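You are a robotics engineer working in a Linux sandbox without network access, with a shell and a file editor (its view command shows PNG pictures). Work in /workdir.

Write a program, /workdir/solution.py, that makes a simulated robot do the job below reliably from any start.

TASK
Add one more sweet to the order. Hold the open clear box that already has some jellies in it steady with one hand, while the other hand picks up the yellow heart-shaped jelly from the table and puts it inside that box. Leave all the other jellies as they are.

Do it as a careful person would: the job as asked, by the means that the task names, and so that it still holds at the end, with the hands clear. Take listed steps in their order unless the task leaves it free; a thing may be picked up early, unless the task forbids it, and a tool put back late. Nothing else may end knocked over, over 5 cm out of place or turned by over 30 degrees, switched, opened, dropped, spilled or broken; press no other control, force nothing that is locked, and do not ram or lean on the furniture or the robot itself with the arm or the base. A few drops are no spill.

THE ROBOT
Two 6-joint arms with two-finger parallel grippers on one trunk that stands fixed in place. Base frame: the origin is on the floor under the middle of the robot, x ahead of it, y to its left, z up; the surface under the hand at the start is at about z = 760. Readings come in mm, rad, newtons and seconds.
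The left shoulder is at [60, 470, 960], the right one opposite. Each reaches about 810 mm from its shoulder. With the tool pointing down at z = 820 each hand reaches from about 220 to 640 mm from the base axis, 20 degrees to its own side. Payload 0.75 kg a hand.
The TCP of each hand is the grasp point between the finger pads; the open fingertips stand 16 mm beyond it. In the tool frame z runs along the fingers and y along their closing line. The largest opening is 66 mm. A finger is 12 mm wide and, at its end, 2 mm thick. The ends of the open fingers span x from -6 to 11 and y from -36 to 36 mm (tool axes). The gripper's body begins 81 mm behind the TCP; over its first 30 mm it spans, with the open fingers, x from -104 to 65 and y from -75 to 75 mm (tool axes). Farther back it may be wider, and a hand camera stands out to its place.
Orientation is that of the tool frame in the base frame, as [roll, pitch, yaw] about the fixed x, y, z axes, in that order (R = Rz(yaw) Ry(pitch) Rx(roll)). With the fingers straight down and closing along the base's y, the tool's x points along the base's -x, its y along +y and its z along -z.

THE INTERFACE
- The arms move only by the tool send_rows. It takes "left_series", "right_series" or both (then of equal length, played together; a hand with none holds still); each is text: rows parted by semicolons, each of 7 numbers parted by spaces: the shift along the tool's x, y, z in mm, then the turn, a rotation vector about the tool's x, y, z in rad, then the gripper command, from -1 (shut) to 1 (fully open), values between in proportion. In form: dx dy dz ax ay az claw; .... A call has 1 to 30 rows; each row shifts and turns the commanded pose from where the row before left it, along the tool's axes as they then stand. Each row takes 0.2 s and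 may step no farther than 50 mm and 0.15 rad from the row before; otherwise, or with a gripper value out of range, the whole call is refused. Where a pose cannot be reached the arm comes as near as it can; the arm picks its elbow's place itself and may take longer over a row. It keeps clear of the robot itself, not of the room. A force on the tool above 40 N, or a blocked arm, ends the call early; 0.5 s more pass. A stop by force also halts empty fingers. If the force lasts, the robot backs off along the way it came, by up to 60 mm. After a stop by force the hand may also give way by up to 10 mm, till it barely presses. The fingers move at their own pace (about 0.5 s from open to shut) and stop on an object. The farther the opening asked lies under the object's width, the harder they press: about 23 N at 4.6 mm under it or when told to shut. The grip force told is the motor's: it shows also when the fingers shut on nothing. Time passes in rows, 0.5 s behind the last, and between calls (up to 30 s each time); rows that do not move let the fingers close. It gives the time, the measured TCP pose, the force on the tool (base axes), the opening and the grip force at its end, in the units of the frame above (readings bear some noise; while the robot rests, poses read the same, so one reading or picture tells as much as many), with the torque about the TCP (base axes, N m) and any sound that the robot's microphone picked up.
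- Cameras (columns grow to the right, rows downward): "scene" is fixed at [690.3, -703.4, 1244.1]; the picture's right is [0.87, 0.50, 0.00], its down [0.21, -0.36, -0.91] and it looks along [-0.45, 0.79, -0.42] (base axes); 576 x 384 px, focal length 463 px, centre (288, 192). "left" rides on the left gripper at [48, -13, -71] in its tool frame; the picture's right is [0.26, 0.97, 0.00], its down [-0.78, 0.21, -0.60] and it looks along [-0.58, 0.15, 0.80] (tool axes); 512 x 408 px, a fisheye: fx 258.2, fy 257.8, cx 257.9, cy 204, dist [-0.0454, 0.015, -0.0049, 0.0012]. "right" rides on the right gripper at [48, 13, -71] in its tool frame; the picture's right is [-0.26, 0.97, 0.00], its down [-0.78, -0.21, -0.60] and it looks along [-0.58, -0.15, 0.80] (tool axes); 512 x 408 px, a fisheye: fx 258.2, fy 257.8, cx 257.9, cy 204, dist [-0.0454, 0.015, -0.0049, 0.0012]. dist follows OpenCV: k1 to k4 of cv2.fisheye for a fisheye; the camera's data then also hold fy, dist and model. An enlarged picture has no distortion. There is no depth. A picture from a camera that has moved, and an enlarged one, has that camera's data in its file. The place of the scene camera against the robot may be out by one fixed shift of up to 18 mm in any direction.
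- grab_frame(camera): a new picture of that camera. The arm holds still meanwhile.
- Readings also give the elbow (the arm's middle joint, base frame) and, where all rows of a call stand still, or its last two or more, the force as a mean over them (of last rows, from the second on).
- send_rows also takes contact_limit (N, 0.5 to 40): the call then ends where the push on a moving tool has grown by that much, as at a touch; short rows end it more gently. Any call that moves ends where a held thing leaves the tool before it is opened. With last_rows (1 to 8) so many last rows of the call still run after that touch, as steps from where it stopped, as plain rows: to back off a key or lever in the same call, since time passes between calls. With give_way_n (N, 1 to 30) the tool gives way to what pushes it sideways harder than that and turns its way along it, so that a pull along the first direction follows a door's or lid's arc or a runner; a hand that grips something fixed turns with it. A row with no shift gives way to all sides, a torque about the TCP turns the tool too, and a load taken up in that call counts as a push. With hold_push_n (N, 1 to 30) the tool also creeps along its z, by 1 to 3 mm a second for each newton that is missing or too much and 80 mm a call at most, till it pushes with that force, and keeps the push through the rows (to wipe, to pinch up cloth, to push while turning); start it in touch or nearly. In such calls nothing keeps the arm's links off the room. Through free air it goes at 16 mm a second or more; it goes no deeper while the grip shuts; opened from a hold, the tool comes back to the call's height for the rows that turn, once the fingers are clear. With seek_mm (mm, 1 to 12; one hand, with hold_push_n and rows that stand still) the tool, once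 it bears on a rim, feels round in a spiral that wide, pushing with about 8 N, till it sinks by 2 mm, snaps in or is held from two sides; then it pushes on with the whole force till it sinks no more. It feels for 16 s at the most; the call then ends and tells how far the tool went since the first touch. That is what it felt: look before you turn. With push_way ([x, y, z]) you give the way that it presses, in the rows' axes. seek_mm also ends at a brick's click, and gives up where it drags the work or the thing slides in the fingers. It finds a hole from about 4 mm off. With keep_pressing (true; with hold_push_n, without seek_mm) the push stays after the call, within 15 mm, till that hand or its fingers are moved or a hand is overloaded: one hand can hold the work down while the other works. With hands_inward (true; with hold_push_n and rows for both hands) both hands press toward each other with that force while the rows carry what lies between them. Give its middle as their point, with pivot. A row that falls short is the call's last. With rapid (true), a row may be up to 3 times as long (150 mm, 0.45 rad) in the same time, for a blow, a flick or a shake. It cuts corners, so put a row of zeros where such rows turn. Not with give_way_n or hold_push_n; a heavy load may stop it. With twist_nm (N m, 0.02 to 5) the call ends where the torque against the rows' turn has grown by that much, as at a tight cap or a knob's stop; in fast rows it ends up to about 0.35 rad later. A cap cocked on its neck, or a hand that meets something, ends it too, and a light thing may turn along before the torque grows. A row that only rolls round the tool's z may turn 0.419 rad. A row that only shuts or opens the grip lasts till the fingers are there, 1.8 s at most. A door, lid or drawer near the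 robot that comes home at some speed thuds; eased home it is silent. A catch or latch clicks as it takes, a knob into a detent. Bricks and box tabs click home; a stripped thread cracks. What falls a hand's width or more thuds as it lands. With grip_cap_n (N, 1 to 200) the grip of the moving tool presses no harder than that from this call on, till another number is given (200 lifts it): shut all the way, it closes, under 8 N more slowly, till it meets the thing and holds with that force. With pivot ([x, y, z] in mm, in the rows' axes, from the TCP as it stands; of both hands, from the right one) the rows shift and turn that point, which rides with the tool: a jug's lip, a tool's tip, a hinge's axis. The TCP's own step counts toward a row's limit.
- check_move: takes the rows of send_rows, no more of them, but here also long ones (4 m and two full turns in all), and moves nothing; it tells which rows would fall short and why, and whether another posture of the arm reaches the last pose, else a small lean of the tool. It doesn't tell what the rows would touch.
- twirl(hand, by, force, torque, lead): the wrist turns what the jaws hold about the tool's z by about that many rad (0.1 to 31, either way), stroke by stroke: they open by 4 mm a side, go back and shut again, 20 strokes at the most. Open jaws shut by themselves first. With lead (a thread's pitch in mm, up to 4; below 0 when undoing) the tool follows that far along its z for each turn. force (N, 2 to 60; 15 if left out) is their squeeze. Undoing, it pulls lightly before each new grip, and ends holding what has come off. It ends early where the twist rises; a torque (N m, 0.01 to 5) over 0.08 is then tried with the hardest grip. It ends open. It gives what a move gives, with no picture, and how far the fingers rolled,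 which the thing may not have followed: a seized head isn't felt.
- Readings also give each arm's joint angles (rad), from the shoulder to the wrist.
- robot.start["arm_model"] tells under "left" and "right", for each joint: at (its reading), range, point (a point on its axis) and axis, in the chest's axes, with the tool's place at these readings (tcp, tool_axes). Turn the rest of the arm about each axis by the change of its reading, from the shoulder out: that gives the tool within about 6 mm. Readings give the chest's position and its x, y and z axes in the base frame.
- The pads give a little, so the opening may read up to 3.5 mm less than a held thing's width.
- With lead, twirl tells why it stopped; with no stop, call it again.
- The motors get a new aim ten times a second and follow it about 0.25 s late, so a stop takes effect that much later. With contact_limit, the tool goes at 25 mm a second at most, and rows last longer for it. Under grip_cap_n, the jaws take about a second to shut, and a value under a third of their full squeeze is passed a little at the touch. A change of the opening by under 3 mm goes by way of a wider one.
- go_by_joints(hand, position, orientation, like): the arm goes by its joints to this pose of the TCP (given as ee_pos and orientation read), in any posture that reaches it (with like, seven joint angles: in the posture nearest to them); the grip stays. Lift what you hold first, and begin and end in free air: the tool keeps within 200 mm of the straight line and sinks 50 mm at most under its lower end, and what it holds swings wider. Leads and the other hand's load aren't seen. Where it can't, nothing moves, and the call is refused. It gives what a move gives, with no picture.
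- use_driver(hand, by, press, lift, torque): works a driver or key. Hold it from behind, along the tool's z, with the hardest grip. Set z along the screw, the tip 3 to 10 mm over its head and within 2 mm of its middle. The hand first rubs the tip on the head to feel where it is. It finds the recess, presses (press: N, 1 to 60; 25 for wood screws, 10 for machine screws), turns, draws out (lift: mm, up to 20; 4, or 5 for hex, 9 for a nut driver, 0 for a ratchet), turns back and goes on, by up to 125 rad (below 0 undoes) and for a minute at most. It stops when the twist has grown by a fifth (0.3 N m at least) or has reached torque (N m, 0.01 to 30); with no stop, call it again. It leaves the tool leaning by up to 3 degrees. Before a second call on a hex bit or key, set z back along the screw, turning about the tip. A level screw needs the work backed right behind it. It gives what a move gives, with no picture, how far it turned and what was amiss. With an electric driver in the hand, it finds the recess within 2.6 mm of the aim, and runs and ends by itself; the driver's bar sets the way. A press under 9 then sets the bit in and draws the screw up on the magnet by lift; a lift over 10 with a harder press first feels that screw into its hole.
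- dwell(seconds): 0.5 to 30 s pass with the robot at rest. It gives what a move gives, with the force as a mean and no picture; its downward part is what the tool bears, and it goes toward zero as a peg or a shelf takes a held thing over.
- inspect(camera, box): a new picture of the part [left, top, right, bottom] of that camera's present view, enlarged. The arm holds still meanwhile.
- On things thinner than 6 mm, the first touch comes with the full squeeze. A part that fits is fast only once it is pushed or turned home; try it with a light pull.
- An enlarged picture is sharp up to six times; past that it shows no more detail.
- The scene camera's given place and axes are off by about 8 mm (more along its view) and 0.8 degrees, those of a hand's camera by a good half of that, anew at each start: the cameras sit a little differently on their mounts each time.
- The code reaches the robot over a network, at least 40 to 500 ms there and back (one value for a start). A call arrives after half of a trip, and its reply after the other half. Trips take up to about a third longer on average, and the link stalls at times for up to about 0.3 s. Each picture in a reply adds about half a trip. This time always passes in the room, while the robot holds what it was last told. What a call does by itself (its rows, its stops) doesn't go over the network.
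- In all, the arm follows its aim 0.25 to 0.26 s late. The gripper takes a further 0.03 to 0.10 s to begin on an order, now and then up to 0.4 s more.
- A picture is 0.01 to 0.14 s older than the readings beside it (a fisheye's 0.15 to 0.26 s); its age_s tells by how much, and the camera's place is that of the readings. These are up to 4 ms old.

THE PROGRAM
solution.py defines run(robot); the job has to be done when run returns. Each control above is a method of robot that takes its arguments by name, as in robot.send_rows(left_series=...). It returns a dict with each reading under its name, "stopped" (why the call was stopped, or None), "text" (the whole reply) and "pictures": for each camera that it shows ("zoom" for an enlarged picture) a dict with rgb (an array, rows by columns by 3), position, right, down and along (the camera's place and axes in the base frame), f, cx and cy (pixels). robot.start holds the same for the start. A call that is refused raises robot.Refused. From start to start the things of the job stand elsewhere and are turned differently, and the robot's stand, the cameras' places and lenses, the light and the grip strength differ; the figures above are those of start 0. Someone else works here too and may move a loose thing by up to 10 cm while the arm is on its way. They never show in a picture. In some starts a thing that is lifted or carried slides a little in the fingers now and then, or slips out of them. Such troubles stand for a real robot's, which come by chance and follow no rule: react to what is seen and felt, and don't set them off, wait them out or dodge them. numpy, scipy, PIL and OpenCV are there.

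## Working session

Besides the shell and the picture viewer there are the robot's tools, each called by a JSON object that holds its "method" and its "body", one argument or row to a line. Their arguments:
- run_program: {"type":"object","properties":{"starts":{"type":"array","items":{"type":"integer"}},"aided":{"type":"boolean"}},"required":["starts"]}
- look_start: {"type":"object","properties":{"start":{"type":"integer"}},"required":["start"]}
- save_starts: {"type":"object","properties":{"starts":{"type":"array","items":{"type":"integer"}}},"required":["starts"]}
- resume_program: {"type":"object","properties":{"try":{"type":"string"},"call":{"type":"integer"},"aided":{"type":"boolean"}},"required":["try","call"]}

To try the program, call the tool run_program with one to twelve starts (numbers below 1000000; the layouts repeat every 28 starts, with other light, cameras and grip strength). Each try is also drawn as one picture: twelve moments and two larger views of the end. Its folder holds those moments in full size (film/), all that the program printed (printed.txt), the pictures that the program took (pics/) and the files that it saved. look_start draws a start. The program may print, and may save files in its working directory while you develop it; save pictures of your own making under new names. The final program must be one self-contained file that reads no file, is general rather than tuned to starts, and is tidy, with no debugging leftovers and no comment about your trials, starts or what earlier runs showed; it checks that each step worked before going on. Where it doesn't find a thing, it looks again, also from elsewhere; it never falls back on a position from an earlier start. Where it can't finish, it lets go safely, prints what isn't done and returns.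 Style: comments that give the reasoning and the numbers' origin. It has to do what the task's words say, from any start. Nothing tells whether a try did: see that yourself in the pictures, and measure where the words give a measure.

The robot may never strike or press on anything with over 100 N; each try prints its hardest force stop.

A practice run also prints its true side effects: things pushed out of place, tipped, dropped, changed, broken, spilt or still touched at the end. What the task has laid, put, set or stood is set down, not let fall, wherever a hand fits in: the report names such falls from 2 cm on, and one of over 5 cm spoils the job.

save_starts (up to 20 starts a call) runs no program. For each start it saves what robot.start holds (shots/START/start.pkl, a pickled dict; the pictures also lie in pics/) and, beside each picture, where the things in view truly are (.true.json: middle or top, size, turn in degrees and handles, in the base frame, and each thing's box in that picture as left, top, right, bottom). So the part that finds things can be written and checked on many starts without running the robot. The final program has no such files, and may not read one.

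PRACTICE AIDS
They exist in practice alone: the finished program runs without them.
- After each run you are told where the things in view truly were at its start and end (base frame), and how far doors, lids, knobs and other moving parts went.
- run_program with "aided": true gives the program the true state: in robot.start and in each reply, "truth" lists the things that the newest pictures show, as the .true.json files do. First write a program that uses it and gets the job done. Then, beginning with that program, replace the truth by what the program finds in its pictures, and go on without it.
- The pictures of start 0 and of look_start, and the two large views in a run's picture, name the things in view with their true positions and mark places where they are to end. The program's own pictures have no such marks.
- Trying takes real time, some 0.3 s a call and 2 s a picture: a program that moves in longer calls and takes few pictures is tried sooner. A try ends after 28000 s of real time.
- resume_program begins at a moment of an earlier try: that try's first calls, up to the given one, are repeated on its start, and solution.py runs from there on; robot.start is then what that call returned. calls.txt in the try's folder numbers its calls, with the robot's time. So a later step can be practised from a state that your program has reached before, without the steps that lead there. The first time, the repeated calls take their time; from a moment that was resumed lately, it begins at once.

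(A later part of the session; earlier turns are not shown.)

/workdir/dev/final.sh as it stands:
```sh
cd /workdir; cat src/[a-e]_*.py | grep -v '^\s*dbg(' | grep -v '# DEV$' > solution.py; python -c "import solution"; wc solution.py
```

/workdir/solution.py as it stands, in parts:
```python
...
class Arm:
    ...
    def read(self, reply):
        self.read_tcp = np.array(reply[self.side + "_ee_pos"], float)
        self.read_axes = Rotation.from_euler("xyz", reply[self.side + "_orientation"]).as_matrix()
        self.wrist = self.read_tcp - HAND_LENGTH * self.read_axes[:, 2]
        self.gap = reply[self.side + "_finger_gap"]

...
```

```bash
cd /workdir && md5sum solution.py /tmp/solution_047.py && wc -l solution.py && grep -n "for drop in" -B25 -A30 src/d_plan.py && ls
```

```text
ba9da85f17fbff0fb6ef191294c4bc5f  solution.py
ba9da85f17fbff0fb6ef191294c4bc5f  /tmp/solution_047.py
1132 solution.py
31-def distance_to(taken, grid, points):
32-    """Level distance from points to the cells of a grid that are taken; inside is negative."""
33-    step = grid[0, 1, 0] - grid[0, 0, 0]
34-    if not taken.any():
35-        return np.full(points.shape[:-1], 1000.0)
36-    distance = np.where(taken, 0.5 - ndimage.distance_transform_edt(taken),
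37-                        ndimage.distance_transform_edt(~taken) - 0.5)
38-    column, row, _ = np.moveaxis((points - grid[0, 0]) / step, -1, 0)
39-    return step * ndimage.map_coordinates(distance, [row, column], order=1, mode="nearest")
40-
41-
42-def plan_setting_down(free, shoulder, reach, heart):
43-    """The best tool pose for letting go, in box axes: (point GRIP_DEPTH ahead, axes, clearance).
44-    `heart` holds the heart's points in tool axes.
45-
46-    The fingers close across the box with the camera away from the shoulder, as that is the
47-    only way that the hand can lean toward the shoulder without its camera meeting the rim.
48-    """
49-    body = np.vstack([heart, hand_points(RELEASE_GAP)]) - GRIP_DEPTH * UP
50-    fingers = body[:, 2] > -80
51-    spots = FLOOR_GRID[:, ::2].reshape(-1, 3)
52-    spots = spots[(distance_to(~free, FLOOR_GRID, spots) > 12) & (beyond_wall(spots) < -20)]
53-    if not len(spots):
54-        raise Unfinished("the box has no free floor for it")
55-    plans = []
56:    for drop in (2, 5, 8, 11):  # the heart's lowest point over the floor as the fingers open
57-        for yaw, roll in np.radians([(yaw, roll) for yaw in (86, 90, 94) for roll in (-8, 0, 8)]):
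58-            upright = pointing_down(yaw) @ turn([roll, 0, 0])
59-            middles = spots.copy()
60-            for _ in range(2):  # a leaning heart hangs lower, which in turn changes the lean
61-                axes = lean_into_reach(upright, shoulder - middles, HAND_LENGTH + GRIP_DEPTH, reach)
62-                middles[:, 2] = FLOOR_TOP + drop - (axes[:, 2] @ body[:len(heart)].T).min(1)
63-            points = middles[:, None] + body @ axes.transpose(0, 2, 1)
64-            # The wall counts as 30 mm thick, so that it can't pass between the hand's points.
65-            wall = np.maximum(abs(beyond_wall(points) - 15) - 15, points[..., 2] - RIM_TOP - 1)
66-            low = points[:, points[..., 2].min(0) < STACK_TOP + 20]
67-            jellies = np.maximum(distance_to(~free, FLOOR_GRID, low), low[..., 2] - STACK_TOP)
68-            jellies[:, len(heart):] -= 3  # a finger could topple a stack: it keeps farther off
69-            rooms = np.array([wall[:, fingers].min(1), wall[:, ~fingers].min(1), jellies.min(1)])
70-            # The hand is steered to about 3 mm. Less room than that is worth a few mm of drop.
71-            risk = np.exp(-rooms / 3).sum(0) + 0.12 * drop + 0.5 * abs(roll)
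72-            best = risk.argmin()
73-            plans.append((risk[best], middles[best], axes[best], rooms[:, best].min()))
74-            if risk[best] == min(p[0] for p in plans): note = (drop, rooms[:, best])  # DEV
75-    dbg('rooms', *note)
76-    return min(plans, key=lambda plan: plan[0])[1:]
77-
78-
79-def tall_things(views, grid):
80-    """The cells of a grid at rim height that may be taken: no view shows cloth behind them.
81-    Boxes are milky, cloth has little blue; nearer to the robot than all cloth, the table ends."""
82-    clear = np.zeros(grid.shape[:2], bool)
83-    for view in views:
84-        top = view.colours(grid)
85-        cloth = top[..., 2] < 0.65 * top.max(2)
86-        clear |= cloth | (grid[..., 0] < grid[0, cloth.any(0).argmax(), 0])
dev
pics
runs
shots
solution.py
src
src_v1
src_v2
src_v3
src_v4
src_v5
start0
viz
```

```bash
cd /workdir && sed -i 's/for drop in (2, 5, 8, 11):/for drop in (2, 4, 6):/' src/d_plan.py && sh dev/final.sh && diff solution.py /tmp/solution_047.py; md5sum solution.py; python -c "import ast;ast.parse(open('solution.py').read())"; ls runs/047* | head -30
```

```text
 1132  7075 54749 solution.py
704c704
<     for drop in (2, 4, 6):  # the heart's lowest point over the floor as the fingers open
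---
>     for drop in (2, 5, 8, 11):  # the heart's lowest point over the floor as the fingers open
046591e6cae6e58a7056d00675eb86ef  solution.py
runs/047_start7000:
calls.txt
film
film.png
pics
printed.txt
solution.py

runs/047_start7001:
calls.txt
film
film.png
pics
printed.txt
solution.py

runs/047_start7002:
calls.txt
film
film.png
pics
printed.txt
solution.py

runs/047_start7003:
calls.txt
film
film.png
pics
printed.txt
```

{"method": "run_program", "body": {
  "starts": [8400,8404,8406,8410,8411,8415,8416,8421,8422,8412,8417,8423]
}}

```text
start 8400: the program ran to its end; ended at 145 s after 62 calls; force stops 0; side effects: none; picture: runs/049_start8400/film.png
truly, at the start (base frame, mm): order box middle [430.0, -147.0, 808.0], turned 55.0 degrees; heart jelly middle [428.0, 112.0, 769.0]; flower jelly middle [367.0, -166.0, 793.0]; shell jelly middle [451.0, -166.0, 794.0]; swirl jelly middle [367.0, -166.0, 774.0]; star jelly middle [413.0, -196.0, 773.0]; daisy jelly middle [435.0, -96.0, 792.0]; flower jelly middle [406.0, -136.0, 772.0]; rose jelly middle [453.0, -167.0, 773.0]; ring jelly middle [457.0, -230.0, 774.0]; barcode sticker middle [540.0, -195.0, 806.0], turned 62.0 degrees; heart jelly middle [435.0, -96.0, 772.0]; daisy jelly middle [497.0, -198.0, 772.0]; dahlia jelly middle [483.0, -124.0, 773.0]; flower jelly middle [528.0, -155.0, 772.0]; flower jelly middle [527.0, 29.0, 794.0]
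truly, at the end (base frame, mm): order box middle [430.0, -148.0, 808.0], turned 55.0 degrees; heart jelly middle [380.0, -111.0, 772.0]; flower jelly middle [367.0, -166.0, 793.0]; swirl jelly middle [367.0, -167.0, 774.0]; shell jelly middle [451.0, -166.0, 794.0]; star jelly middle [413.0, -197.0, 773.0]; flower jelly middle [408.0, -137.0, 772.0]; ring jelly middle [457.0, -231.0, 774.0]; daisy jelly middle [435.0, -96.0, 792.0]; rose jelly middle [453.0, -167.0, 773.0]; barcode sticker middle [540.0, -195.0, 806.0], turned 62.0 degrees; daisy jelly middle [497.0, -199.0, 772.0]; heart jelly middle [435.0, -96.0, 772.0]; dessert fork middle [425.0, -355.0, 764.0], turned 76.0 degrees; dahlia jelly middle [483.0, -125.0, 773.0]; flower jelly middle [528.0, -156.0, 772.0]

start 8404: the program ran to its end; ended at 170 s after 59 calls; force stops 0; side effects: none; picture: runs/049_start8404/film.png
truly, at the start (base frame, mm): order box middle [430.0, -147.0, 808.0], turned 55.0 degrees; heart jelly middle [358.0, 172.0, 769.0]; flower jelly middle [367.0, -166.0, 793.0]; swirl jelly middle [367.0, -166.0, 774.0]; daisy jelly middle [435.0, -96.0, 792.0]; shell jelly middle [451.0, -166.0, 794.0]; flower jelly middle [406.0, -136.0, 772.0]; star jelly middle [413.0, -196.0, 773.0]; heart jelly middle [435.0, -96.0, 772.0]; rose jelly middle [453.0, -167.0, 773.0]; ring jelly middle [457.0, -230.0, 774.0]; dahlia jelly middle [483.0, -124.0, 773.0]; daisy jelly middle [497.0, -198.0, 772.0]; barcode sticker middle [540.0, -195.0, 806.0], turned 62.0 degrees; flower jelly middle [528.0, -155.0, 772.0]; shell jelly middle [545.0, -25.0, 794.0]
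truly, at the end (base frame, mm): order box middle [431.0, -145.0, 808.0], turned 54.0 degrees; heart jelly middle [392.0, -92.0, 772.0]; flower jelly middle [368.0, -163.0, 793.0]; swirl jelly middle [368.0, -164.0, 774.0]; star jelly middle [414.0, -194.0, 773.0]; shell jelly middle [452.0, -164.0, 794.0]; ring jelly middle [458.0, -228.0, 774.0]; flower jelly middle [408.0, -134.0, 772.0]; rose jelly middle [454.0, -165.0, 773.0]; daisy jelly middle [436.0, -93.0, 792.0]; dessert fork middle [425.0, -355.0, 764.0], turned 76.0 degrees; daisy jelly middle [498.0, -196.0, 772.0]; barcode sticker middle [541.0, -193.0, 806.0], turned 62.0 degrees; heart jelly middle [436.0, -94.0, 772.0]; dahlia jelly middle [485.0, -122.0, 773.0]; flower jelly middle [529.0, -153.0, 772.0]

start 8406: the program ran to its end; ended at 144 s after 60 calls; force stops 0; side effects: none; picture: runs/049_start8406/film.png
truly, at the start (base frame, mm): order box middle [430.0, -147.0, 808.0], turned 55.0 degrees; heart jelly middle [327.0, 136.0, 769.0]; flower jelly middle [527.0, 29.0, 794.0]; daisy jelly middle [435.0, -96.0, 792.0]; ring jelly middle [527.0, 28.0, 774.0]; order box lid middle [619.0, 24.0, 870.0], turned 118.0 degrees; flower jelly middle [367.0, -166.0, 793.0]; shell jelly middle [545.0, -25.0, 794.0]; box lid middle [621.0, 19.0, 858.0], turned 116.0 degrees; dahlia jelly middle [576.0, 49.0, 795.0]; heart jelly middle [435.0, -96.0, 772.0]; ring jelly middle [545.0, -25.0, 774.0]; star jelly middle [577.0, 53.0, 773.0]; swirl jelly middle [367.0, -166.0, 774.0]; flower jelly middle [406.0, -136.0, 772.0]; shell jelly middle [451.0, -166.0, 794.0]
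truly, at the end (base frame, mm): order box middle [431.0, -147.0, 808.0], turned 55.0 degrees; heart jelly middle [390.0, -93.0, 772.0]; flower jelly middle [368.0, -165.0, 793.0]; swirl jelly middle [368.0, -166.0, 774.0]; star jelly middle [414.0, -196.0, 773.0]; shell jelly middle [452.0, -166.0, 794.0]; flower jelly middle [408.0, -136.0, 772.0]; ring jelly middle [458.0, -230.0, 774.0]; rose jelly middle [454.0, -167.0, 773.0]; daisy jelly middle [436.0, -95.0, 792.0]; dessert fork middle [425.0, -355.0, 764.0], turned 76.0 degrees; daisy jelly middle [499.0, -198.0, 772.0]; heart jelly middle [436.0, -96.0, 772.0]; barcode sticker middle [541.0, -194.0, 806.0], turned 62.0 degrees; dahlia jelly middle [484.0, -123.0, 773.0]; flower jelly middle [529.0, -154.0, 772.0]

start 8410: the program ran to its end; ended at 153 s after 60 calls; force stops 0; side effects: none; picture: runs/049_start8410/film.png
truly, at the start (base frame, mm): order box middle [430.0, -147.0, 808.0], turned 55.0 degrees; heart jelly middle [397.0, 137.0, 769.0]; flower jelly middle [367.0, -166.0, 793.0]; shell jelly middle [451.0, -166.0, 794.0]; swirl jelly middle [367.0, -166.0, 774.0]; star jelly middle [413.0, -196.0, 773.0]; flower jelly middle [406.0, -136.0, 772.0]; ring jelly middle [457.0, -230.0, 774.0]; daisy jelly middle [435.0, -96.0, 792.0]; rose jelly middle [453.0, -167.0, 773.0]; barcode sticker middle [540.0, -195.0, 806.0], turned 62.0 degrees; daisy jelly middle [497.0, -198.0, 772.0]; heart jelly middle [435.0, -96.0, 772.0]; dessert fork middle [425.0, -355.0, 764.0], turned 76.0 degrees; dahlia jelly middle [483.0, -124.0, 773.0]; flower jelly middle [528.0, -155.0, 772.0]
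truly, at the end (base frame, mm): order box middle [430.0, -147.0, 808.0], turned 54.0 degrees; heart jelly middle [382.0, -108.0, 772.0]; flower jelly middle [367.0, -166.0, 793.0]; swirl jelly middle [367.0, -166.0, 774.0]; star jelly middle [413.0, -197.0, 773.0]; shell jelly middle [451.0, -166.0, 794.0]; ring jelly middle [456.0, -231.0, 774.0]; flower jelly middle [406.0, -136.0, 772.0]; rose jelly middle [453.0, -167.0, 773.0]; daisy jelly middle [435.0, -96.0, 792.0]; dessert fork middle [425.0, -355.0, 764.0], turned 76.0 degrees; barcode sticker middle [540.0, -195.0, 806.0], turned 62.0 degrees; daisy jelly middle [497.0, -199.0, 772.0]; heart jelly middle [435.0, -96.0, 772.0]; dahlia jelly middle [483.0, -124.0, 773.0]; flower jelly middle [528.0, -155.0, 772.0]

start 8411: the program ran to its end; ended at 154 s after 59 calls; force stops 0; side effects: none; picture: runs/049_start8411/film.png
truly, at the start (base frame, mm): order box middle [430.0, -147.0, 808.0], turned 55.0 degrees; heart jelly middle [341.0, 157.0, 769.0]; flower jelly middle [367.0, -166.0, 793.0]; swirl jelly middle [367.0, -166.0, 774.0]; shell jelly middle [451.0, -166.0, 794.0]; daisy jelly middle [435.0, -96.0, 792.0]; flower jelly middle [406.0, -136.0, 772.0]; star jelly middle [413.0, -196.0, 773.0]; heart jelly middle [435.0, -96.0, 772.0]; rose jelly middle [453.0, -167.0, 773.0]; ring jelly middle [457.0, -230.0, 774.0]; dahlia jelly middle [483.0, -124.0, 773.0]; barcode sticker middle [540.0, -195.0, 806.0], turned 62.0 degrees; daisy jelly middle [497.0, -198.0, 772.0]; flower jelly middle [528.0, -155.0, 772.0]; dessert fork middle [425.0, -355.0, 764.0], turned 76.0 degrees
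truly, at the end (base frame, mm): order box middle [431.0, -147.0, 808.0], turned 55.0 degrees; heart jelly middle [389.0, -96.0, 772.0]; flower jelly middle [368.0, -166.0, 793.0]; shell jelly middle [452.0, -166.0, 794.0]; star jelly middle [414.0, -196.0, 773.0]; swirl jelly middle [368.0, -167.0, 774.0]; ring jelly middle [458.0, -230.0, 774.0]; flower jelly middle [407.0, -136.0, 772.0]; rose jelly middle [454.0, -167.0, 773.0]; daisy jelly middle [436.0, -96.0, 792.0]; dessert fork middle [425.0, -355.0, 764.0], turned 76.0 degrees; barcode sticker middle [541.0, -195.0, 806.0], turned 62.0 degrees; daisy jelly middle [498.0, -198.0, 772.0]; heart jelly middle [436.0, -96.0, 772.0]; dahlia jelly middle [484.0, -124.0, 773.0]; flower jelly middle [529.0, -155.0, 772.0]

start 8415: the program ran to its end; ended at 137 s after 59 calls; force stops 0; side effects: none; picture: runs/049_start8415/film.png
truly, at the start (base frame, mm): order box middle [430.0, -147.0, 808.0], turned 55.0 degrees; heart jelly middle [378.0, 133.0, 769.0]; flower jelly middle [367.0, -166.0, 793.0]; shell jelly middle [451.0, -166.0, 794.0]; swirl jelly middle [367.0, -166.0, 774.0]; star jelly middle [413.0, -196.0, 773.0]; flower jelly middle [406.0, -136.0, 772.0]; daisy jelly middle [435.0, -96.0, 792.0]; ring jelly middle [457.0, -230.0, 774.0]; rose jelly middle [453.0, -167.0, 773.0]; barcode sticker middle [540.0, -195.0, 806.0], turned 62.0 degrees; heart jelly middle [435.0, -96.0, 772.0]; daisy jelly middle [497.0, -198.0, 772.0]; dahlia jelly middle [483.0, -124.0, 773.0]; dessert fork middle [425.0, -355.0, 764.0], turned 76.0 degrees; flower jelly middle [528.0, -155.0, 772.0]
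truly, at the end (base frame, mm): order box middle [431.0, -147.0, 808.0], turned 55.0 degrees; heart jelly middle [384.0, -105.0, 772.0]; flower jelly middle [368.0, -165.0, 793.0]; swirl jelly middle [369.0, -165.0, 774.0]; shell jelly middle [453.0, -165.0, 794.0]; star jelly middle [415.0, -195.0, 773.0]; ring jelly middle [458.0, -230.0, 774.0]; flower jelly middle [408.0, -135.0, 772.0]; rose jelly middle [455.0, -166.0, 773.0]; daisy jelly middle [436.0, -95.0, 792.0]; barcode sticker middle [542.0, -194.0, 806.0], turned 62.0 degrees; daisy jelly middle [499.0, -198.0, 772.0]; dessert fork middle [425.0, -355.0, 764.0], turned 76.0 degrees; heart jelly middle [437.0, -95.0, 772.0]; dahlia jelly middle [485.0, -123.0, 773.0]; flower jelly middle [529.0, -154.0, 772.0]

start 8416: the program ran to its end; ended at 147 s after 59 calls; force stops 0; side effects: none; picture: runs/049_start8416/film.png
truly, at the start (base frame, mm): order box middle [430.0, -147.0, 808.0], turned 55.0 degrees; heart jelly middle [310.0, 199.0, 769.0]; flower jelly middle [367.0, -166.0, 793.0]; swirl jelly middle [367.0, -166.0, 774.0]; daisy jelly middle [435.0, -96.0, 792.0]; shell jelly middle [451.0, -166.0, 794.0]; flower jelly middle [406.0, -136.0, 772.0]; star jelly middle [413.0, -196.0, 773.0]; heart jelly middle [435.0, -96.0, 772.0]; rose jelly middle [453.0, -167.0, 773.0]; ring jelly middle [457.0, -230.0, 774.0]; dahlia jelly middle [483.0, -124.0, 773.0]; barcode sticker middle [540.0, -195.0, 806.0], turned 62.0 degrees; daisy jelly middle [497.0, -198.0, 772.0]; flower jelly middle [527.0, 29.0, 794.0]; flower jelly middle [528.0, -155.0, 772.0]
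truly, at the end (base frame, mm): order box middle [432.0, -147.0, 808.0], turned 54.0 degrees; heart jelly middle [384.0, -107.0, 772.0]; flower jelly middle [369.0, -165.0, 793.0]; swirl jelly middle [369.0, -165.0, 774.0]; star jelly middle [415.0, -196.0, 773.0]; shell jelly middle [453.0, -166.0, 794.0]; ring jelly middle [458.0, -230.0, 774.0]; flower jelly middle [409.0, -136.0, 772.0]; rose jelly middle [455.0, -167.0, 773.0]; daisy jelly middle [437.0, -95.0, 792.0]; dessert fork middle [425.0, -355.0, 764.0], turned 76.0 degrees; barcode sticker middle [542.0, -195.0, 806.0], turned 61.0 degrees; daisy jelly middle [499.0, -198.0, 772.0]; heart jelly middle [437.0, -96.0, 772.0]; dahlia jelly middle [486.0, -124.0, 773.0]; flower jelly middle [530.0, -155.0, 772.0]

start 8421: the program ran to its end; ended at 171 s after 69 calls; force stops 0; side effects: none; picture: runs/049_start8421/film.png
truly, at the start (base frame, mm): order box middle [480.0, -197.0, 808.0], turned 55.0 degrees; heart jelly middle [480.0, 140.0, 769.0]; flower jelly middle [417.0, -216.0, 793.0]; shell jelly middle [501.0, -216.0, 794.0]; star jelly middle [463.0, -246.0, 773.0]; ring jelly middle [507.0, -280.0, 774.0]; swirl jelly middle [417.0, -216.0, 774.0]; dessert fork middle [475.0, -405.0, 764.0], turned 76.0 degrees; barcode sticker middle [590.0, -245.0, 806.0], turned 62.0 degrees; rose jelly middle [503.0, -217.0, 773.0]; flower jelly middle [456.0, -186.0, 772.0]; daisy jelly middle [547.0, -248.0, 772.0]; daisy jelly middle [485.0, -146.0, 792.0]; dahlia jelly middle [533.0, -174.0, 773.0]; heart jelly middle [485.0, -146.0, 772.0]; blossom jelly middle [616.0, -309.0, 771.0]
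truly, at the end (base frame, mm): order box middle [473.0, -192.0, 808.0], turned 57.0 degrees; heart jelly middle [434.0, -140.0, 772.0]; flower jelly middle [410.0, -214.0, 793.0]; swirl jelly middle [411.0, -215.0, 774.0]; shell jelly middle [494.0, -211.0, 794.0]; flower jelly middle [448.0, -183.0, 772.0]; star jelly middle [458.0, -243.0, 773.0]; daisy jelly middle [475.0, -141.0, 792.0]; rose jelly middle [496.0, -212.0, 773.0]; heart jelly middle [475.0, -142.0, 772.0]; ring jelly middle [502.0, -275.0, 774.0]; dahlia jelly middle [524.0, -167.0, 773.0]; daisy jelly middle [542.0, -241.0, 772.0]; barcode sticker middle [585.0, -235.0, 806.0], turned 64.0 degrees; flower jelly middle [570.0, -197.0, 772.0]; dessert fork middle [475.0, -405.0, 764.0], turned 76.0 degrees

start 8422: the program ran to its end; ended at 151 s after 61 calls; force stops 0; side effects: none; picture: runs/049_start8422/film.png
truly, at the start (base frame, mm): order box middle [430.0, -147.0, 808.0], turned 55.0 degrees; heart jelly middle [379.0, 134.0, 769.0]; flower jelly middle [527.0, 29.0, 794.0]; flower jelly middle [367.0, -166.0, 793.0]; daisy jelly middle [435.0, -96.0, 792.0]; order box lid middle [619.0, 24.0, 870.0], turned 118.0 degrees; ring jelly middle [527.0, 28.0, 774.0]; swirl jelly middle [367.0, -166.0, 774.0]; shell jelly middle [545.0, -25.0, 794.0]; heart jelly middle [435.0, -96.0, 772.0]; box lid middle [621.0, 19.0, 858.0], turned 116.0 degrees; dahlia jelly middle [576.0, 49.0, 795.0]; flower jelly middle [406.0, -136.0, 772.0]; ring jelly middle [545.0, -25.0, 774.0]; shell jelly middle [451.0, -166.0, 794.0]; star jelly middle [577.0, 53.0, 773.0]
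truly, at the end (base frame, mm): order box middle [431.0, -147.0, 808.0], turned 55.0 degrees; heart jelly middle [384.0, -107.0, 772.0]; flower jelly middle [368.0, -166.0, 793.0]; swirl jelly middle [368.0, -166.0, 774.0]; star jelly middle [414.0, -196.0, 773.0]; shell jelly middle [452.0, -166.0, 794.0]; ring jelly middle [457.0, -231.0, 774.0]; flower jelly middle [408.0, -136.0, 772.0]; rose jelly middle [454.0, -167.0, 773.0]; daisy jelly middle [436.0, -96.0, 792.0]; dessert fork middle [425.0, -355.0, 764.0], turned 76.0 degrees; daisy jelly middle [498.0, -199.0, 772.0]; barcode sticker middle [541.0, -195.0, 806.0], turned 62.0 degrees; heart jelly middle [436.0, -96.0, 772.0]; dahlia jelly middle [484.0, -124.0, 773.0]; flower jelly middle [529.0, -155.0, 772.0]

start 8412: the program ran to its end; ended at 150 s after 59 calls; force stops 0; side effects: none; picture: runs/049_start8412/film.png
truly, at the start (base frame, mm): order box middle [480.0, -97.0, 808.0], turned 55.0 degrees; heart jelly middle [380.0, 102.0, 769.0]; flower jelly middle [417.0, -116.0, 793.0]; swirl jelly middle [417.0, -116.0, 774.0]; star jelly middle [463.0, -146.0, 773.0]; shell jelly middle [501.0, -116.0, 794.0]; ring jelly middle [507.0, -180.0, 774.0]; flower jelly middle [456.0, -86.0, 772.0]; dessert fork middle [475.0, -305.0, 764.0], turned 76.0 degrees; rose jelly middle [503.0, -117.0, 773.0]; daisy jelly middle [485.0, -46.0, 792.0]; daisy jelly middle [547.0, -148.0, 772.0]; barcode sticker middle [590.0, -145.0, 806.0], turned 62.0 degrees; heart jelly middle [485.0, -46.0, 772.0]; dahlia jelly middle [533.0, -74.0, 773.0]; flower jelly middle [578.0, -105.0, 772.0]
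truly, at the end (base frame, mm): order box middle [481.0, -96.0, 808.0], turned 54.0 degrees; heart jelly middle [441.0, -39.0, 772.0]; flower jelly middle [418.0, -114.0, 793.0]; swirl jelly middle [418.0, -115.0, 774.0]; star jelly middle [464.0, -145.0, 773.0]; dessert fork middle [475.0, -305.0, 764.0], turned 76.0 degrees; shell jelly middle [502.0, -115.0, 794.0]; ring jelly middle [508.0, -179.0, 774.0]; flower jelly middle [458.0, -85.0, 772.0]; rose jelly middle [504.0, -116.0, 773.0]; daisy jelly middle [486.0, -44.0, 792.0]; daisy jelly middle [548.0, -147.0, 772.0]; barcode sticker middle [591.0, -144.0, 806.0], turned 62.0 degrees; heart jelly middle [486.0, -45.0, 772.0]; dahlia jelly middle [535.0, -73.0, 773.0]; crumpled tissue middle [558.0, -372.0, 772.0]

start 8417: the program ran to its end; ended at 153 s after 60 calls; force stops 0; side effects: none; picture: runs/049_start8417/film.png
truly, at the start (base frame, mm): order box middle [430.0, -97.0, 808.0], turned 55.0 degrees; heart jelly middle [414.0, 118.0, 769.0]; flower jelly middle [367.0, -116.0, 793.0]; daisy jelly middle [435.0, -46.0, 792.0]; flower jelly middle [527.0, 79.0, 794.0]; heart jelly middle [435.0, -46.0, 772.0]; swirl jelly middle [367.0, -116.0, 774.0]; ring jelly middle [527.0, 78.0, 774.0]; order box lid middle [619.0, 74.0, 870.0], turned 118.0 degrees; shell jelly middle [451.0, -116.0, 794.0]; star jelly middle [413.0, -146.0, 773.0]; shell jelly middle [545.0, 25.0, 794.0]; flower jelly middle [406.0, -86.0, 772.0]; box lid middle [621.0, 69.0, 858.0], turned 116.0 degrees; dahlia jelly middle [576.0, 99.0, 795.0]; ring jelly middle [457.0, -180.0, 774.0]
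truly, at the end (base frame, mm): order box middle [431.0, -96.0, 808.0], turned 55.0 degrees; heart jelly middle [380.0, -38.0, 772.0]; flower jelly middle [368.0, -115.0, 793.0]; star jelly middle [414.0, -145.0, 773.0]; swirl jelly middle [368.0, -115.0, 774.0]; shell jelly middle [452.0, -115.0, 794.0]; ring jelly middle [458.0, -179.0, 774.0]; dessert fork middle [425.0, -305.0, 764.0], turned 76.0 degrees; flower jelly middle [407.0, -85.0, 772.0]; rose jelly middle [454.0, -116.0, 773.0]; barcode sticker middle [541.0, -143.0, 806.0], turned 62.0 degrees; daisy jelly middle [499.0, -147.0, 772.0]; daisy jelly middle [436.0, -45.0, 792.0]; heart jelly middle [436.0, -45.0, 772.0]; dahlia jelly middle [484.0, -73.0, 773.0]; flower jelly middle [527.0, 79.0, 794.0]

start 8423: the program ran to its end; ended at 134 s after 59 calls; force stops 0; side effects: none; picture: runs/049_start8423/film.png
truly, at the start (base frame, mm): order box middle [430.0, -47.0, 808.0], turned 55.0 degrees; heart jelly middle [412.0, 184.0, 769.0]; flower jelly middle [367.0, -66.0, 793.0]; swirl jelly middle [367.0, -66.0, 774.0]; shell jelly middle [451.0, -66.0, 794.0]; star jelly middle [413.0, -96.0, 773.0]; flower jelly middle [406.0, -36.0, 772.0]; daisy jelly middle [435.0, 4.0, 792.0]; rose jelly middle [453.0, -67.0, 773.0]; ring jelly middle [457.0, -130.0, 774.0]; heart jelly middle [435.0, 4.0, 772.0]; flower jelly middle [527.0, 129.0, 794.0]; barcode sticker middle [540.0, -95.0, 806.0], turned 62.0 degrees; daisy jelly middle [497.0, -98.0, 772.0]; order box lid middle [619.0, 124.0, 870.0], turned 118.0 degrees; dahlia jelly middle [483.0, -24.0, 773.0]
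truly, at the end (base frame, mm): order box middle [431.0, -46.0, 808.0], turned 55.0 degrees; heart jelly middle [394.0, 29.0, 772.0]; dessert fork middle [425.0, -255.0, 764.0], turned 76.0 degrees; flower jelly middle [368.0, -64.0, 793.0]; star jelly middle [415.0, -94.0, 773.0]; ring jelly middle [459.0, -128.0, 774.0]; swirl jelly middle [369.0, -64.0, 774.0]; shell jelly middle [453.0, -64.0, 794.0]; flower jelly middle [527.0, 129.0, 794.0]; crumpled tissue middle [508.0, -322.0, 772.0]; rose jelly middle [455.0, -65.0, 773.0]; flower jelly middle [408.0, -33.0, 772.0]; barcode sticker middle [542.0, -93.0, 806.0], turned 62.0 degrees; daisy jelly middle [499.0, -95.0, 772.0]; ring jelly middle [527.0, 128.0, 774.0]; daisy jelly middle [436.0, 7.0, 792.0]
```

```bash
cd /workdir && for d in runs/049_*; do echo "== $d: $(cat $d/printed.txt | tr '\n' '|')"; done; md5sum solution.py runs/049_start8400/solution.py; cp solution.py /tmp/solution_049.py
```

```text
== runs/049_start8400: 
== runs/049_start8404: 
== runs/049_start8406: 
== runs/049_start8410: 
== runs/049_start8411: 
== runs/049_start8412: 
== runs/049_start8415: 
== runs/049_start8416: 
== runs/049_start8417: 
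== runs/049_start8421: 
== runs/049_start8422: 
== runs/049_start8423: 
046591e6cae6e58a7056d00675eb86ef  solution.py
046591e6cae6e58a7056d00675eb86ef  runs/049_start8400/solution.py
```

View /workdir/runs/049_start8400/film.png

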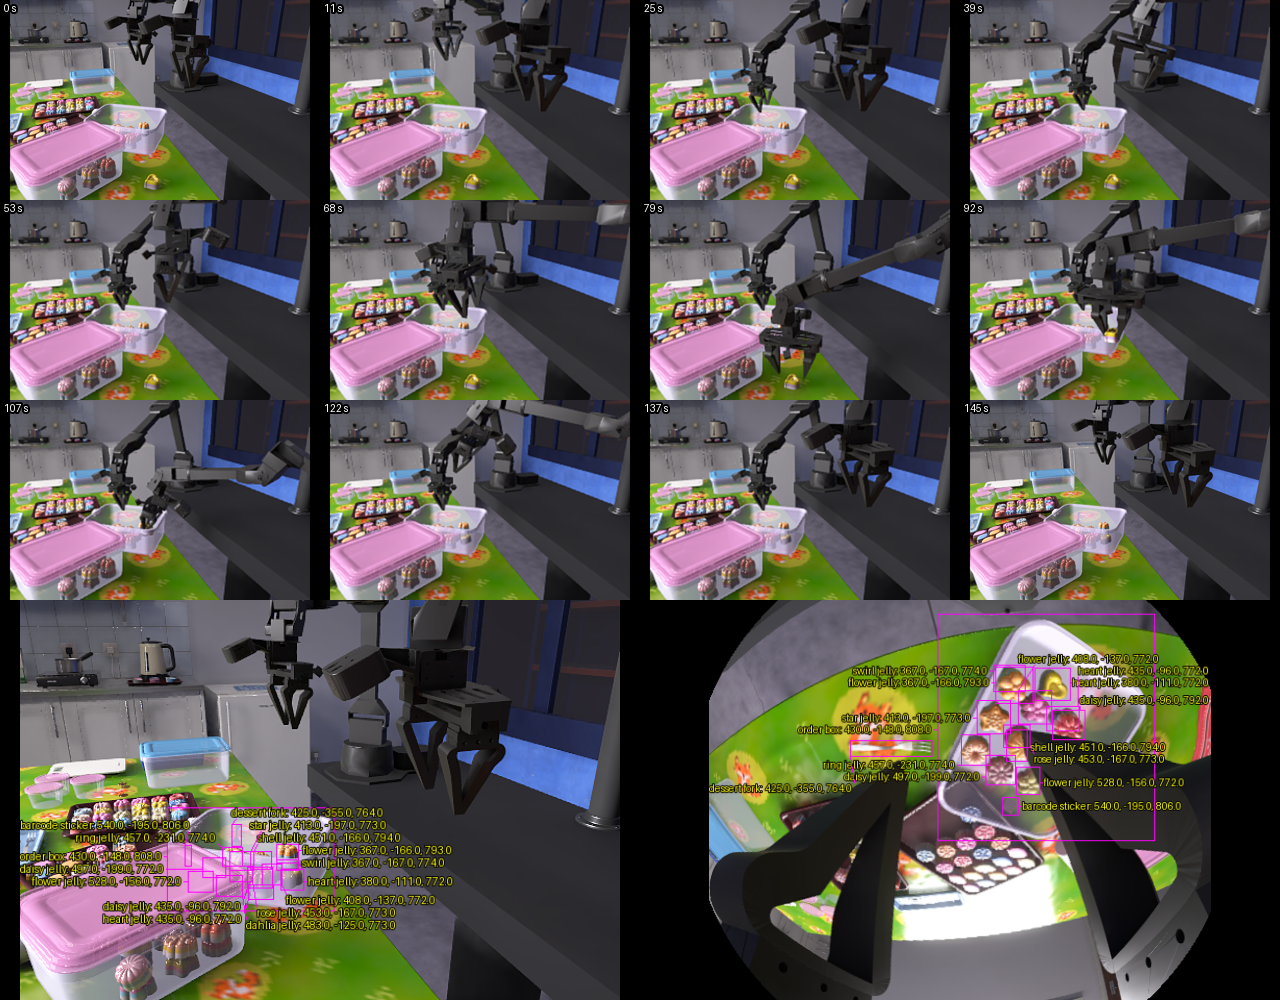

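{"method": "run_program", "body": {
  "starts": [11201,11202,11203,11205,11207,11208,11209,11213]
}}

```text
start 11201: the program ran to its end; ended at 144 s after 59 calls; force stops 0; side effects: none; picture: runs/050_start11201/film.png
truly, at the start (base frame, mm): order box middle [480.0, -97.0, 808.0], turned 55.0 degrees; heart jelly middle [382.0, 149.0, 769.0]; flower jelly middle [417.0, -116.0, 793.0]; swirl jelly middle [417.0, -116.0, 774.0]; flower jelly middle [456.0, -86.0, 772.0]; shell jelly middle [501.0, -116.0, 794.0]; star jelly middle [463.0, -146.0, 773.0]; daisy jelly middle [485.0, -46.0, 792.0]; heart jelly middle [485.0, -46.0, 772.0]; rose jelly middle [503.0, -117.0, 773.0]; ring jelly middle [507.0, -180.0, 774.0]; dahlia jelly middle [533.0, -74.0, 773.0]; daisy jelly middle [547.0, -148.0, 772.0]; flower jelly middle [577.0, 79.0, 794.0]; barcode sticker middle [590.0, -145.0, 806.0], turned 62.0 degrees; dessert fork middle [475.0, -305.0, 764.0], turned 76.0 degrees
truly, at the end (base frame, mm): order box middle [480.0, -97.0, 808.0], turned 55.0 degrees; heart jelly middle [440.0, -43.0, 772.0]; flower jelly middle [417.0, -116.0, 793.0]; swirl jelly middle [417.0, -117.0, 774.0]; star jelly middle [464.0, -146.0, 773.0]; dessert fork middle [475.0, -305.0, 764.0], turned 76.0 degrees; shell jelly middle [502.0, -116.0, 794.0]; ring jelly middle [508.0, -180.0, 774.0]; flower jelly middle [457.0, -86.0, 772.0]; rose jelly middle [503.0, -117.0, 773.0]; daisy jelly middle [485.0, -46.0, 792.0]; daisy jelly middle [548.0, -148.0, 772.0]; barcode sticker middle [590.0, -144.0, 806.0], turned 62.0 degrees; heart jelly middle [485.0, -46.0, 772.0]; dahlia jelly middle [533.0, -74.0, 773.0]; crumpled tissue middle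 [559.0, -372.0, 772.0]

start 11202: the program ran to its end; ended at 154 s after 60 calls; force stops 0; side effects: none; picture: runs/050_start11202/film.png
truly, at the start (base frame, mm): order box middle [480.0, -97.0, 808.0], turned 55.0 degrees; heart jelly middle [471.0, 228.0, 769.0]; flower jelly middle [417.0, -116.0, 793.0]; swirl jelly middle [417.0, -116.0, 774.0]; star jelly middle [463.0, -146.0, 773.0]; shell jelly middle [501.0, -116.0, 794.0]; flower jelly middle [456.0, -86.0, 772.0]; daisy jelly middle [485.0, -46.0, 792.0]; ring jelly middle [507.0, -180.0, 774.0]; rose jelly middle [503.0, -117.0, 773.0]; heart jelly middle [485.0, -46.0, 772.0]; dessert fork middle [475.0, -305.0, 764.0], turned 76.0 degrees; daisy jelly middle [547.0, -148.0, 772.0]; dahlia jelly middle [533.0, -74.0, 773.0]; barcode sticker middle [590.0, -145.0, 806.0], turned 62.0 degrees; flower jelly middle [578.0, -105.0, 772.0]
truly, at the end (base frame, mm): order box middle [480.0, -98.0, 808.0], turned 54.0 degrees; heart jelly middle [441.0, -45.0, 772.0]; flower jelly middle [417.0, -117.0, 793.0]; swirl jelly middle [417.0, -117.0, 774.0]; star jelly middle [463.0, -148.0, 773.0]; dessert fork middle [475.0, -305.0, 764.0], turned 76.0 degrees; shell jelly middle [501.0, -118.0, 794.0]; ring jelly middle [506.0, -183.0, 774.0]; flower jelly middle [457.0, -88.0, 772.0]; rose jelly middle [503.0, -119.0, 773.0]; daisy jelly middle [485.0, -47.0, 792.0]; daisy jelly middle [547.0, -151.0, 772.0]; barcode sticker middle [591.0, -146.0, 806.0], turned 62.0 degrees; heart jelly middle [486.0, -48.0, 772.0]; dahlia jelly middle [534.0, -77.0, 773.0]; crumpled tissue middle [558.0, -372.0, 772.0]

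start 11203: the program ran to its end; ended at 151 s after 61 calls; force stops 0; side effects: none; picture: runs/050_start11203/film.png
truly, at the start (base frame, mm): order box middle [430.0, -47.0, 808.0], turned 55.0 degrees; heart jelly middle [343.0, 167.0, 769.0]; flower jelly middle [367.0, -66.0, 793.0]; swirl jelly middle [367.0, -66.0, 774.0]; star jelly middle [413.0, -96.0, 773.0]; shell jelly middle [451.0, -66.0, 794.0]; ring jelly middle [457.0, -130.0, 774.0]; flower jelly middle [406.0, -36.0, 772.0]; rose jelly middle [453.0, -67.0, 773.0]; daisy jelly middle [435.0, 4.0, 792.0]; dessert fork middle [425.0, -255.0, 764.0], turned 76.0 degrees; daisy jelly middle [497.0, -98.0, 772.0]; barcode sticker middle [540.0, -95.0, 806.0], turned 62.0 degrees; heart jelly middle [435.0, 4.0, 772.0]; dahlia jelly middle [483.0, -24.0, 773.0]; flower jelly middle [528.0, -55.0, 772.0]
truly, at the end (base frame, mm): order box middle [430.0, -47.0, 808.0], turned 55.0 degrees; heart jelly middle [389.0, 26.0, 772.0]; dessert fork middle [425.0, -255.0, 764.0], turned 76.0 degrees; flower jelly middle [367.0, -66.0, 793.0]; star jelly middle [413.0, -96.0, 773.0]; ring jelly middle [457.0, -130.0, 774.0]; swirl jelly middle [367.0, -66.0, 774.0]; shell jelly middle [451.0, -65.0, 794.0]; crumpled tissue middle [508.0, -322.0, 772.0]; flower jelly middle [527.0, 129.0, 794.0]; rose jelly middle [453.0, -66.0, 773.0]; barcode sticker middle [540.0, -94.0, 806.0], turned 62.0 degrees; daisy jelly middle [497.0, -98.0, 772.0]; flower jelly middle [406.0, -35.0, 772.0]; ring jelly middle [527.0, 128.0, 774.0]; order box lid middle [619.0, 124.0, 870.0], turned 118.0 degrees

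start 11205: the program ran to its end; ended at 142 s after 59 calls; force stops 0; side effects: none; picture: runs/050_start11205/film.png
truly, at the start (base frame, mm): order box middle [480.0, -97.0, 808.0], turned 55.0 degrees; heart jelly middle [462.0, 227.0, 769.0]; flower jelly middle [417.0, -116.0, 793.0]; swirl jelly middle [417.0, -116.0, 774.0]; flower jelly middle [456.0, -86.0, 772.0]; star jelly middle [463.0, -146.0, 773.0]; daisy jelly middle [485.0, -46.0, 792.0]; shell jelly middle [501.0, -116.0, 794.0]; heart jelly middle [485.0, -46.0, 772.0]; rose jelly middle [503.0, -117.0, 773.0]; ring jelly middle [507.0, -180.0, 774.0]; flower jelly middle [577.0, 79.0, 794.0]; dahlia jelly middle [533.0, -74.0, 773.0]; daisy jelly middle [547.0, -148.0, 772.0]; ring jelly middle [577.0, 78.0, 774.0]; dessert fork middle [475.0, -305.0, 764.0], turned 76.0 degrees
truly, at the end (base frame, mm): order box middle [480.0, -99.0, 808.0], turned 55.0 degrees; heart jelly middle [434.0, -50.0, 772.0]; flower jelly middle [416.0, -118.0, 793.0]; swirl jelly middle [416.0, -119.0, 774.0]; star jelly middle [461.0, -150.0, 773.0]; shell jelly middle [500.0, -118.0, 793.0]; ring jelly middle [505.0, -184.0, 774.0]; dessert fork middle [475.0, -305.0, 764.0], turned 76.0 degrees; flower jelly middle [455.0, -89.0, 772.0]; rose jelly middle [502.0, -119.0, 773.0]; daisy jelly middle [484.0, -48.0, 792.0]; daisy jelly middle [546.0, -152.0, 772.0]; barcode sticker middle [590.0, -146.0, 806.0], turned 62.0 degrees; heart jelly middle [484.0, -48.0, 772.0]; dahlia jelly middle [532.0, -77.0, 773.0]; crumpled tissue middle [558.0, -372.0, 772.0]

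start 11207: the program ran to its end; ended at 142 s after 60 calls; force stops 0; side effects: none; picture: runs/050_start11207/film.png
truly, at the start (base frame, mm): order box middle [430.0, -47.0, 808.0], turned 55.0 degrees; heart jelly middle [392.0, 160.0, 769.0]; flower jelly middle [367.0, -66.0, 793.0]; swirl jelly middle [367.0, -66.0, 774.0]; shell jelly middle [451.0, -66.0, 794.0]; star jelly middle [413.0, -96.0, 773.0]; flower jelly middle [406.0, -36.0, 772.0]; daisy jelly middle [435.0, 4.0, 792.0]; ring jelly middle [457.0, -130.0, 774.0]; rose jelly middle [453.0, -67.0, 773.0]; heart jelly middle [435.0, 4.0, 772.0]; barcode sticker middle [540.0, -95.0, 806.0], turned 62.0 degrees; daisy jelly middle [497.0, -98.0, 772.0]; dahlia jelly middle [483.0, -24.0, 773.0]; flower jelly middle [527.0, 129.0, 794.0]; dessert fork middle [425.0, -255.0, 764.0], turned 76.0 degrees
truly, at the end (base frame, mm): order box middle [430.0, -47.0, 808.0], turned 54.0 degrees; heart jelly middle [391.0, 29.0, 772.0]; dessert fork middle [425.0, -255.0, 764.0], turned 76.0 degrees; flower jelly middle [367.0, -65.0, 793.0]; ring jelly middle [456.0, -130.0, 774.0]; star jelly middle [413.0, -96.0, 773.0]; shell jelly middle [451.0, -65.0, 794.0]; swirl jelly middle [367.0, -66.0, 774.0]; crumpled tissue middle [508.0, -322.0, 772.0]; flower jelly middle [527.0, 129.0, 794.0]; rose jelly middle [453.0, -66.0, 773.0]; barcode sticker middle [540.0, -94.0, 806.0], turned 62.0 degrees; daisy jelly middle [497.0, -98.0, 772.0]; flower jelly middle [406.0, -35.0, 772.0]; ring jelly middle [527.0, 128.0, 774.0]; order box lid middle [619.0, 124.0, 870.0], turned 118.0 degrees

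start 11208: the program ran to its end; ended at 147 s after 60 calls; force stops 0; side effects: none; picture: runs/050_start11208/film.png
truly, at the start (base frame, mm): order box middle [480.0, -97.0, 808.0], turned 55.0 degrees; heart jelly middle [481.0, 179.0, 769.0]; flower jelly middle [417.0, -116.0, 793.0]; swirl jelly middle [417.0, -116.0, 774.0]; star jelly middle [463.0, -146.0, 773.0]; shell jelly middle [501.0, -116.0, 794.0]; flower jelly middle [456.0, -86.0, 772.0]; flower jelly middle [577.0, 79.0, 794.0]; daisy jelly middle [485.0, -46.0, 792.0]; ring jelly middle [507.0, -180.0, 774.0]; rose jelly middle [503.0, -117.0, 773.0]; ring jelly middle [577.0, 78.0, 774.0]; heart jelly middle [485.0, -46.0, 772.0]; order box lid middle [669.0, 74.0, 870.0], turned 118.0 degrees; dahlia jelly middle [626.0, 99.0, 795.0]; dessert fork middle [475.0, -305.0, 764.0], turned 76.0 degrees
truly, at the end (base frame, mm): order box middle [481.0, -97.0, 808.0], turned 55.0 degrees; heart jelly middle [431.0, -56.0, 772.0]; flower jelly middle [418.0, -116.0, 793.0]; swirl jelly middle [418.0, -116.0, 774.0]; star jelly middle [464.0, -146.0, 773.0]; dessert fork middle [475.0, -305.0, 764.0], turned 76.0 degrees; shell jelly middle [502.0, -116.0, 794.0]; ring jelly middle [508.0, -180.0, 774.0]; flower jelly middle [457.0, -86.0, 772.0]; rose jelly middle [504.0, -117.0, 773.0]; daisy jelly middle [486.0, -46.0, 792.0]; daisy jelly middle [548.0, -148.0, 772.0]; barcode sticker middle [591.0, -145.0, 806.0], turned 62.0 degrees; heart jelly middle [486.0, -46.0, 772.0]; dahlia jelly middle [534.0, -74.0, 773.0]; crumpled tissue middle [558.0, -372.0, 772.0]

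start 11209: the program ran to its end; ended at 141 s after 59 calls; force stops 0; side effects: none; picture: runs/050_start11209/film.png
truly, at the start (base frame, mm): order box middle [430.0, -47.0, 808.0], turned 55.0 degrees; heart jelly middle [403.0, 158.0, 769.0]; flower jelly middle [527.0, 129.0, 794.0]; flower jelly middle [367.0, -66.0, 793.0]; order box lid middle [619.0, 124.0, 870.0], turned 118.0 degrees; ring jelly middle [527.0, 128.0, 774.0]; box lid middle [621.0, 119.0, 858.0], turned 116.0 degrees; swirl jelly middle [367.0, -66.0, 774.0]; dahlia jelly middle [576.0, 149.0, 795.0]; daisy jelly middle [435.0, 4.0, 792.0]; shell jelly middle [545.0, 75.0, 794.0]; shell jelly middle [451.0, -66.0, 794.0]; star jelly middle [413.0, -96.0, 773.0]; flower jelly middle [406.0, -36.0, 772.0]; star jelly middle [577.0, 153.0, 773.0]; heart jelly middle [435.0, 4.0, 772.0]
truly, at the end (base frame, mm): order box middle [429.0, -50.0, 808.0], turned 55.0 degrees; heart jelly middle [377.0, 14.0, 772.0]; dessert fork middle [425.0, -255.0, 764.0], turned 76.0 degrees; flower jelly middle [367.0, -68.0, 793.0]; ring jelly middle [457.0, -133.0, 774.0]; star jelly middle [413.0, -98.0, 773.0]; swirl jelly middle [367.0, -69.0, 774.0]; shell jelly middle [451.0, -68.0, 794.0]; crumpled tissue middle [508.0, -322.0, 772.0]; flower jelly middle [527.0, 129.0, 794.0]; rose jelly middle [453.0, -69.0, 773.0]; barcode sticker middle [540.0, -98.0, 806.0], turned 62.0 degrees; daisy jelly middle [497.0, -101.0, 772.0]; flower jelly middle [406.0, -38.0, 772.0]; ring jelly middle [527.0, 128.0, 774.0]; daisy jelly middle [435.0, 2.0, 792.0]

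start 11213: the program ran to its end; ended at 142 s after 59 calls; force stops 0; side effects: none; picture: runs/050_start11213/film.png
truly, at the start (base frame, mm): order box middle [430.0, -97.0, 808.0], turned 55.0 degrees; heart jelly middle [422.0, 189.0, 769.0]; flower jelly middle [367.0, -116.0, 793.0]; shell jelly middle [451.0, -116.0, 794.0]; star jelly middle [413.0, -146.0, 773.0]; swirl jelly middle [367.0, -116.0, 774.0]; ring jelly middle [457.0, -180.0, 774.0]; flower jelly middle [406.0, -86.0, 772.0]; rose jelly middle [453.0, -117.0, 773.0]; barcode sticker middle [540.0, -145.0, 806.0], turned 62.0 degrees; daisy jelly middle [435.0, -46.0, 792.0]; daisy jelly middle [497.0, -148.0, 772.0]; dessert fork middle [425.0, -305.0, 764.0], turned 76.0 degrees; heart jelly middle [435.0, -46.0, 772.0]; dahlia jelly middle [483.0, -74.0, 773.0]; flower jelly middle [527.0, 79.0, 794.0]
truly, at the end (base frame, mm): order box middle [430.0, -97.0, 808.0], turned 54.0 degrees; heart jelly middle [385.0, -45.0, 772.0]; flower jelly middle [367.0, -115.0, 793.0]; star jelly middle [413.0, -146.0, 773.0]; swirl jelly middle [368.0, -116.0, 774.0]; shell jelly middle [452.0, -116.0, 794.0]; ring jelly middle [457.0, -181.0, 774.0]; dessert fork middle [425.0, -305.0, 764.0], turned 76.0 degrees; flower jelly middle [407.0, -86.0, 772.0]; rose jelly middle [454.0, -117.0, 773.0]; barcode sticker middle [540.0, -146.0, 806.0], turned 61.0 degrees; daisy jelly middle [498.0, -149.0, 772.0]; daisy jelly middle [436.0, -46.0, 792.0]; heart jelly middle [436.0, -46.0, 772.0]; dahlia jelly middle [484.0, -74.0, 773.0]; crumpled tissue middle [508.0, -372.0, 772.0]
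```

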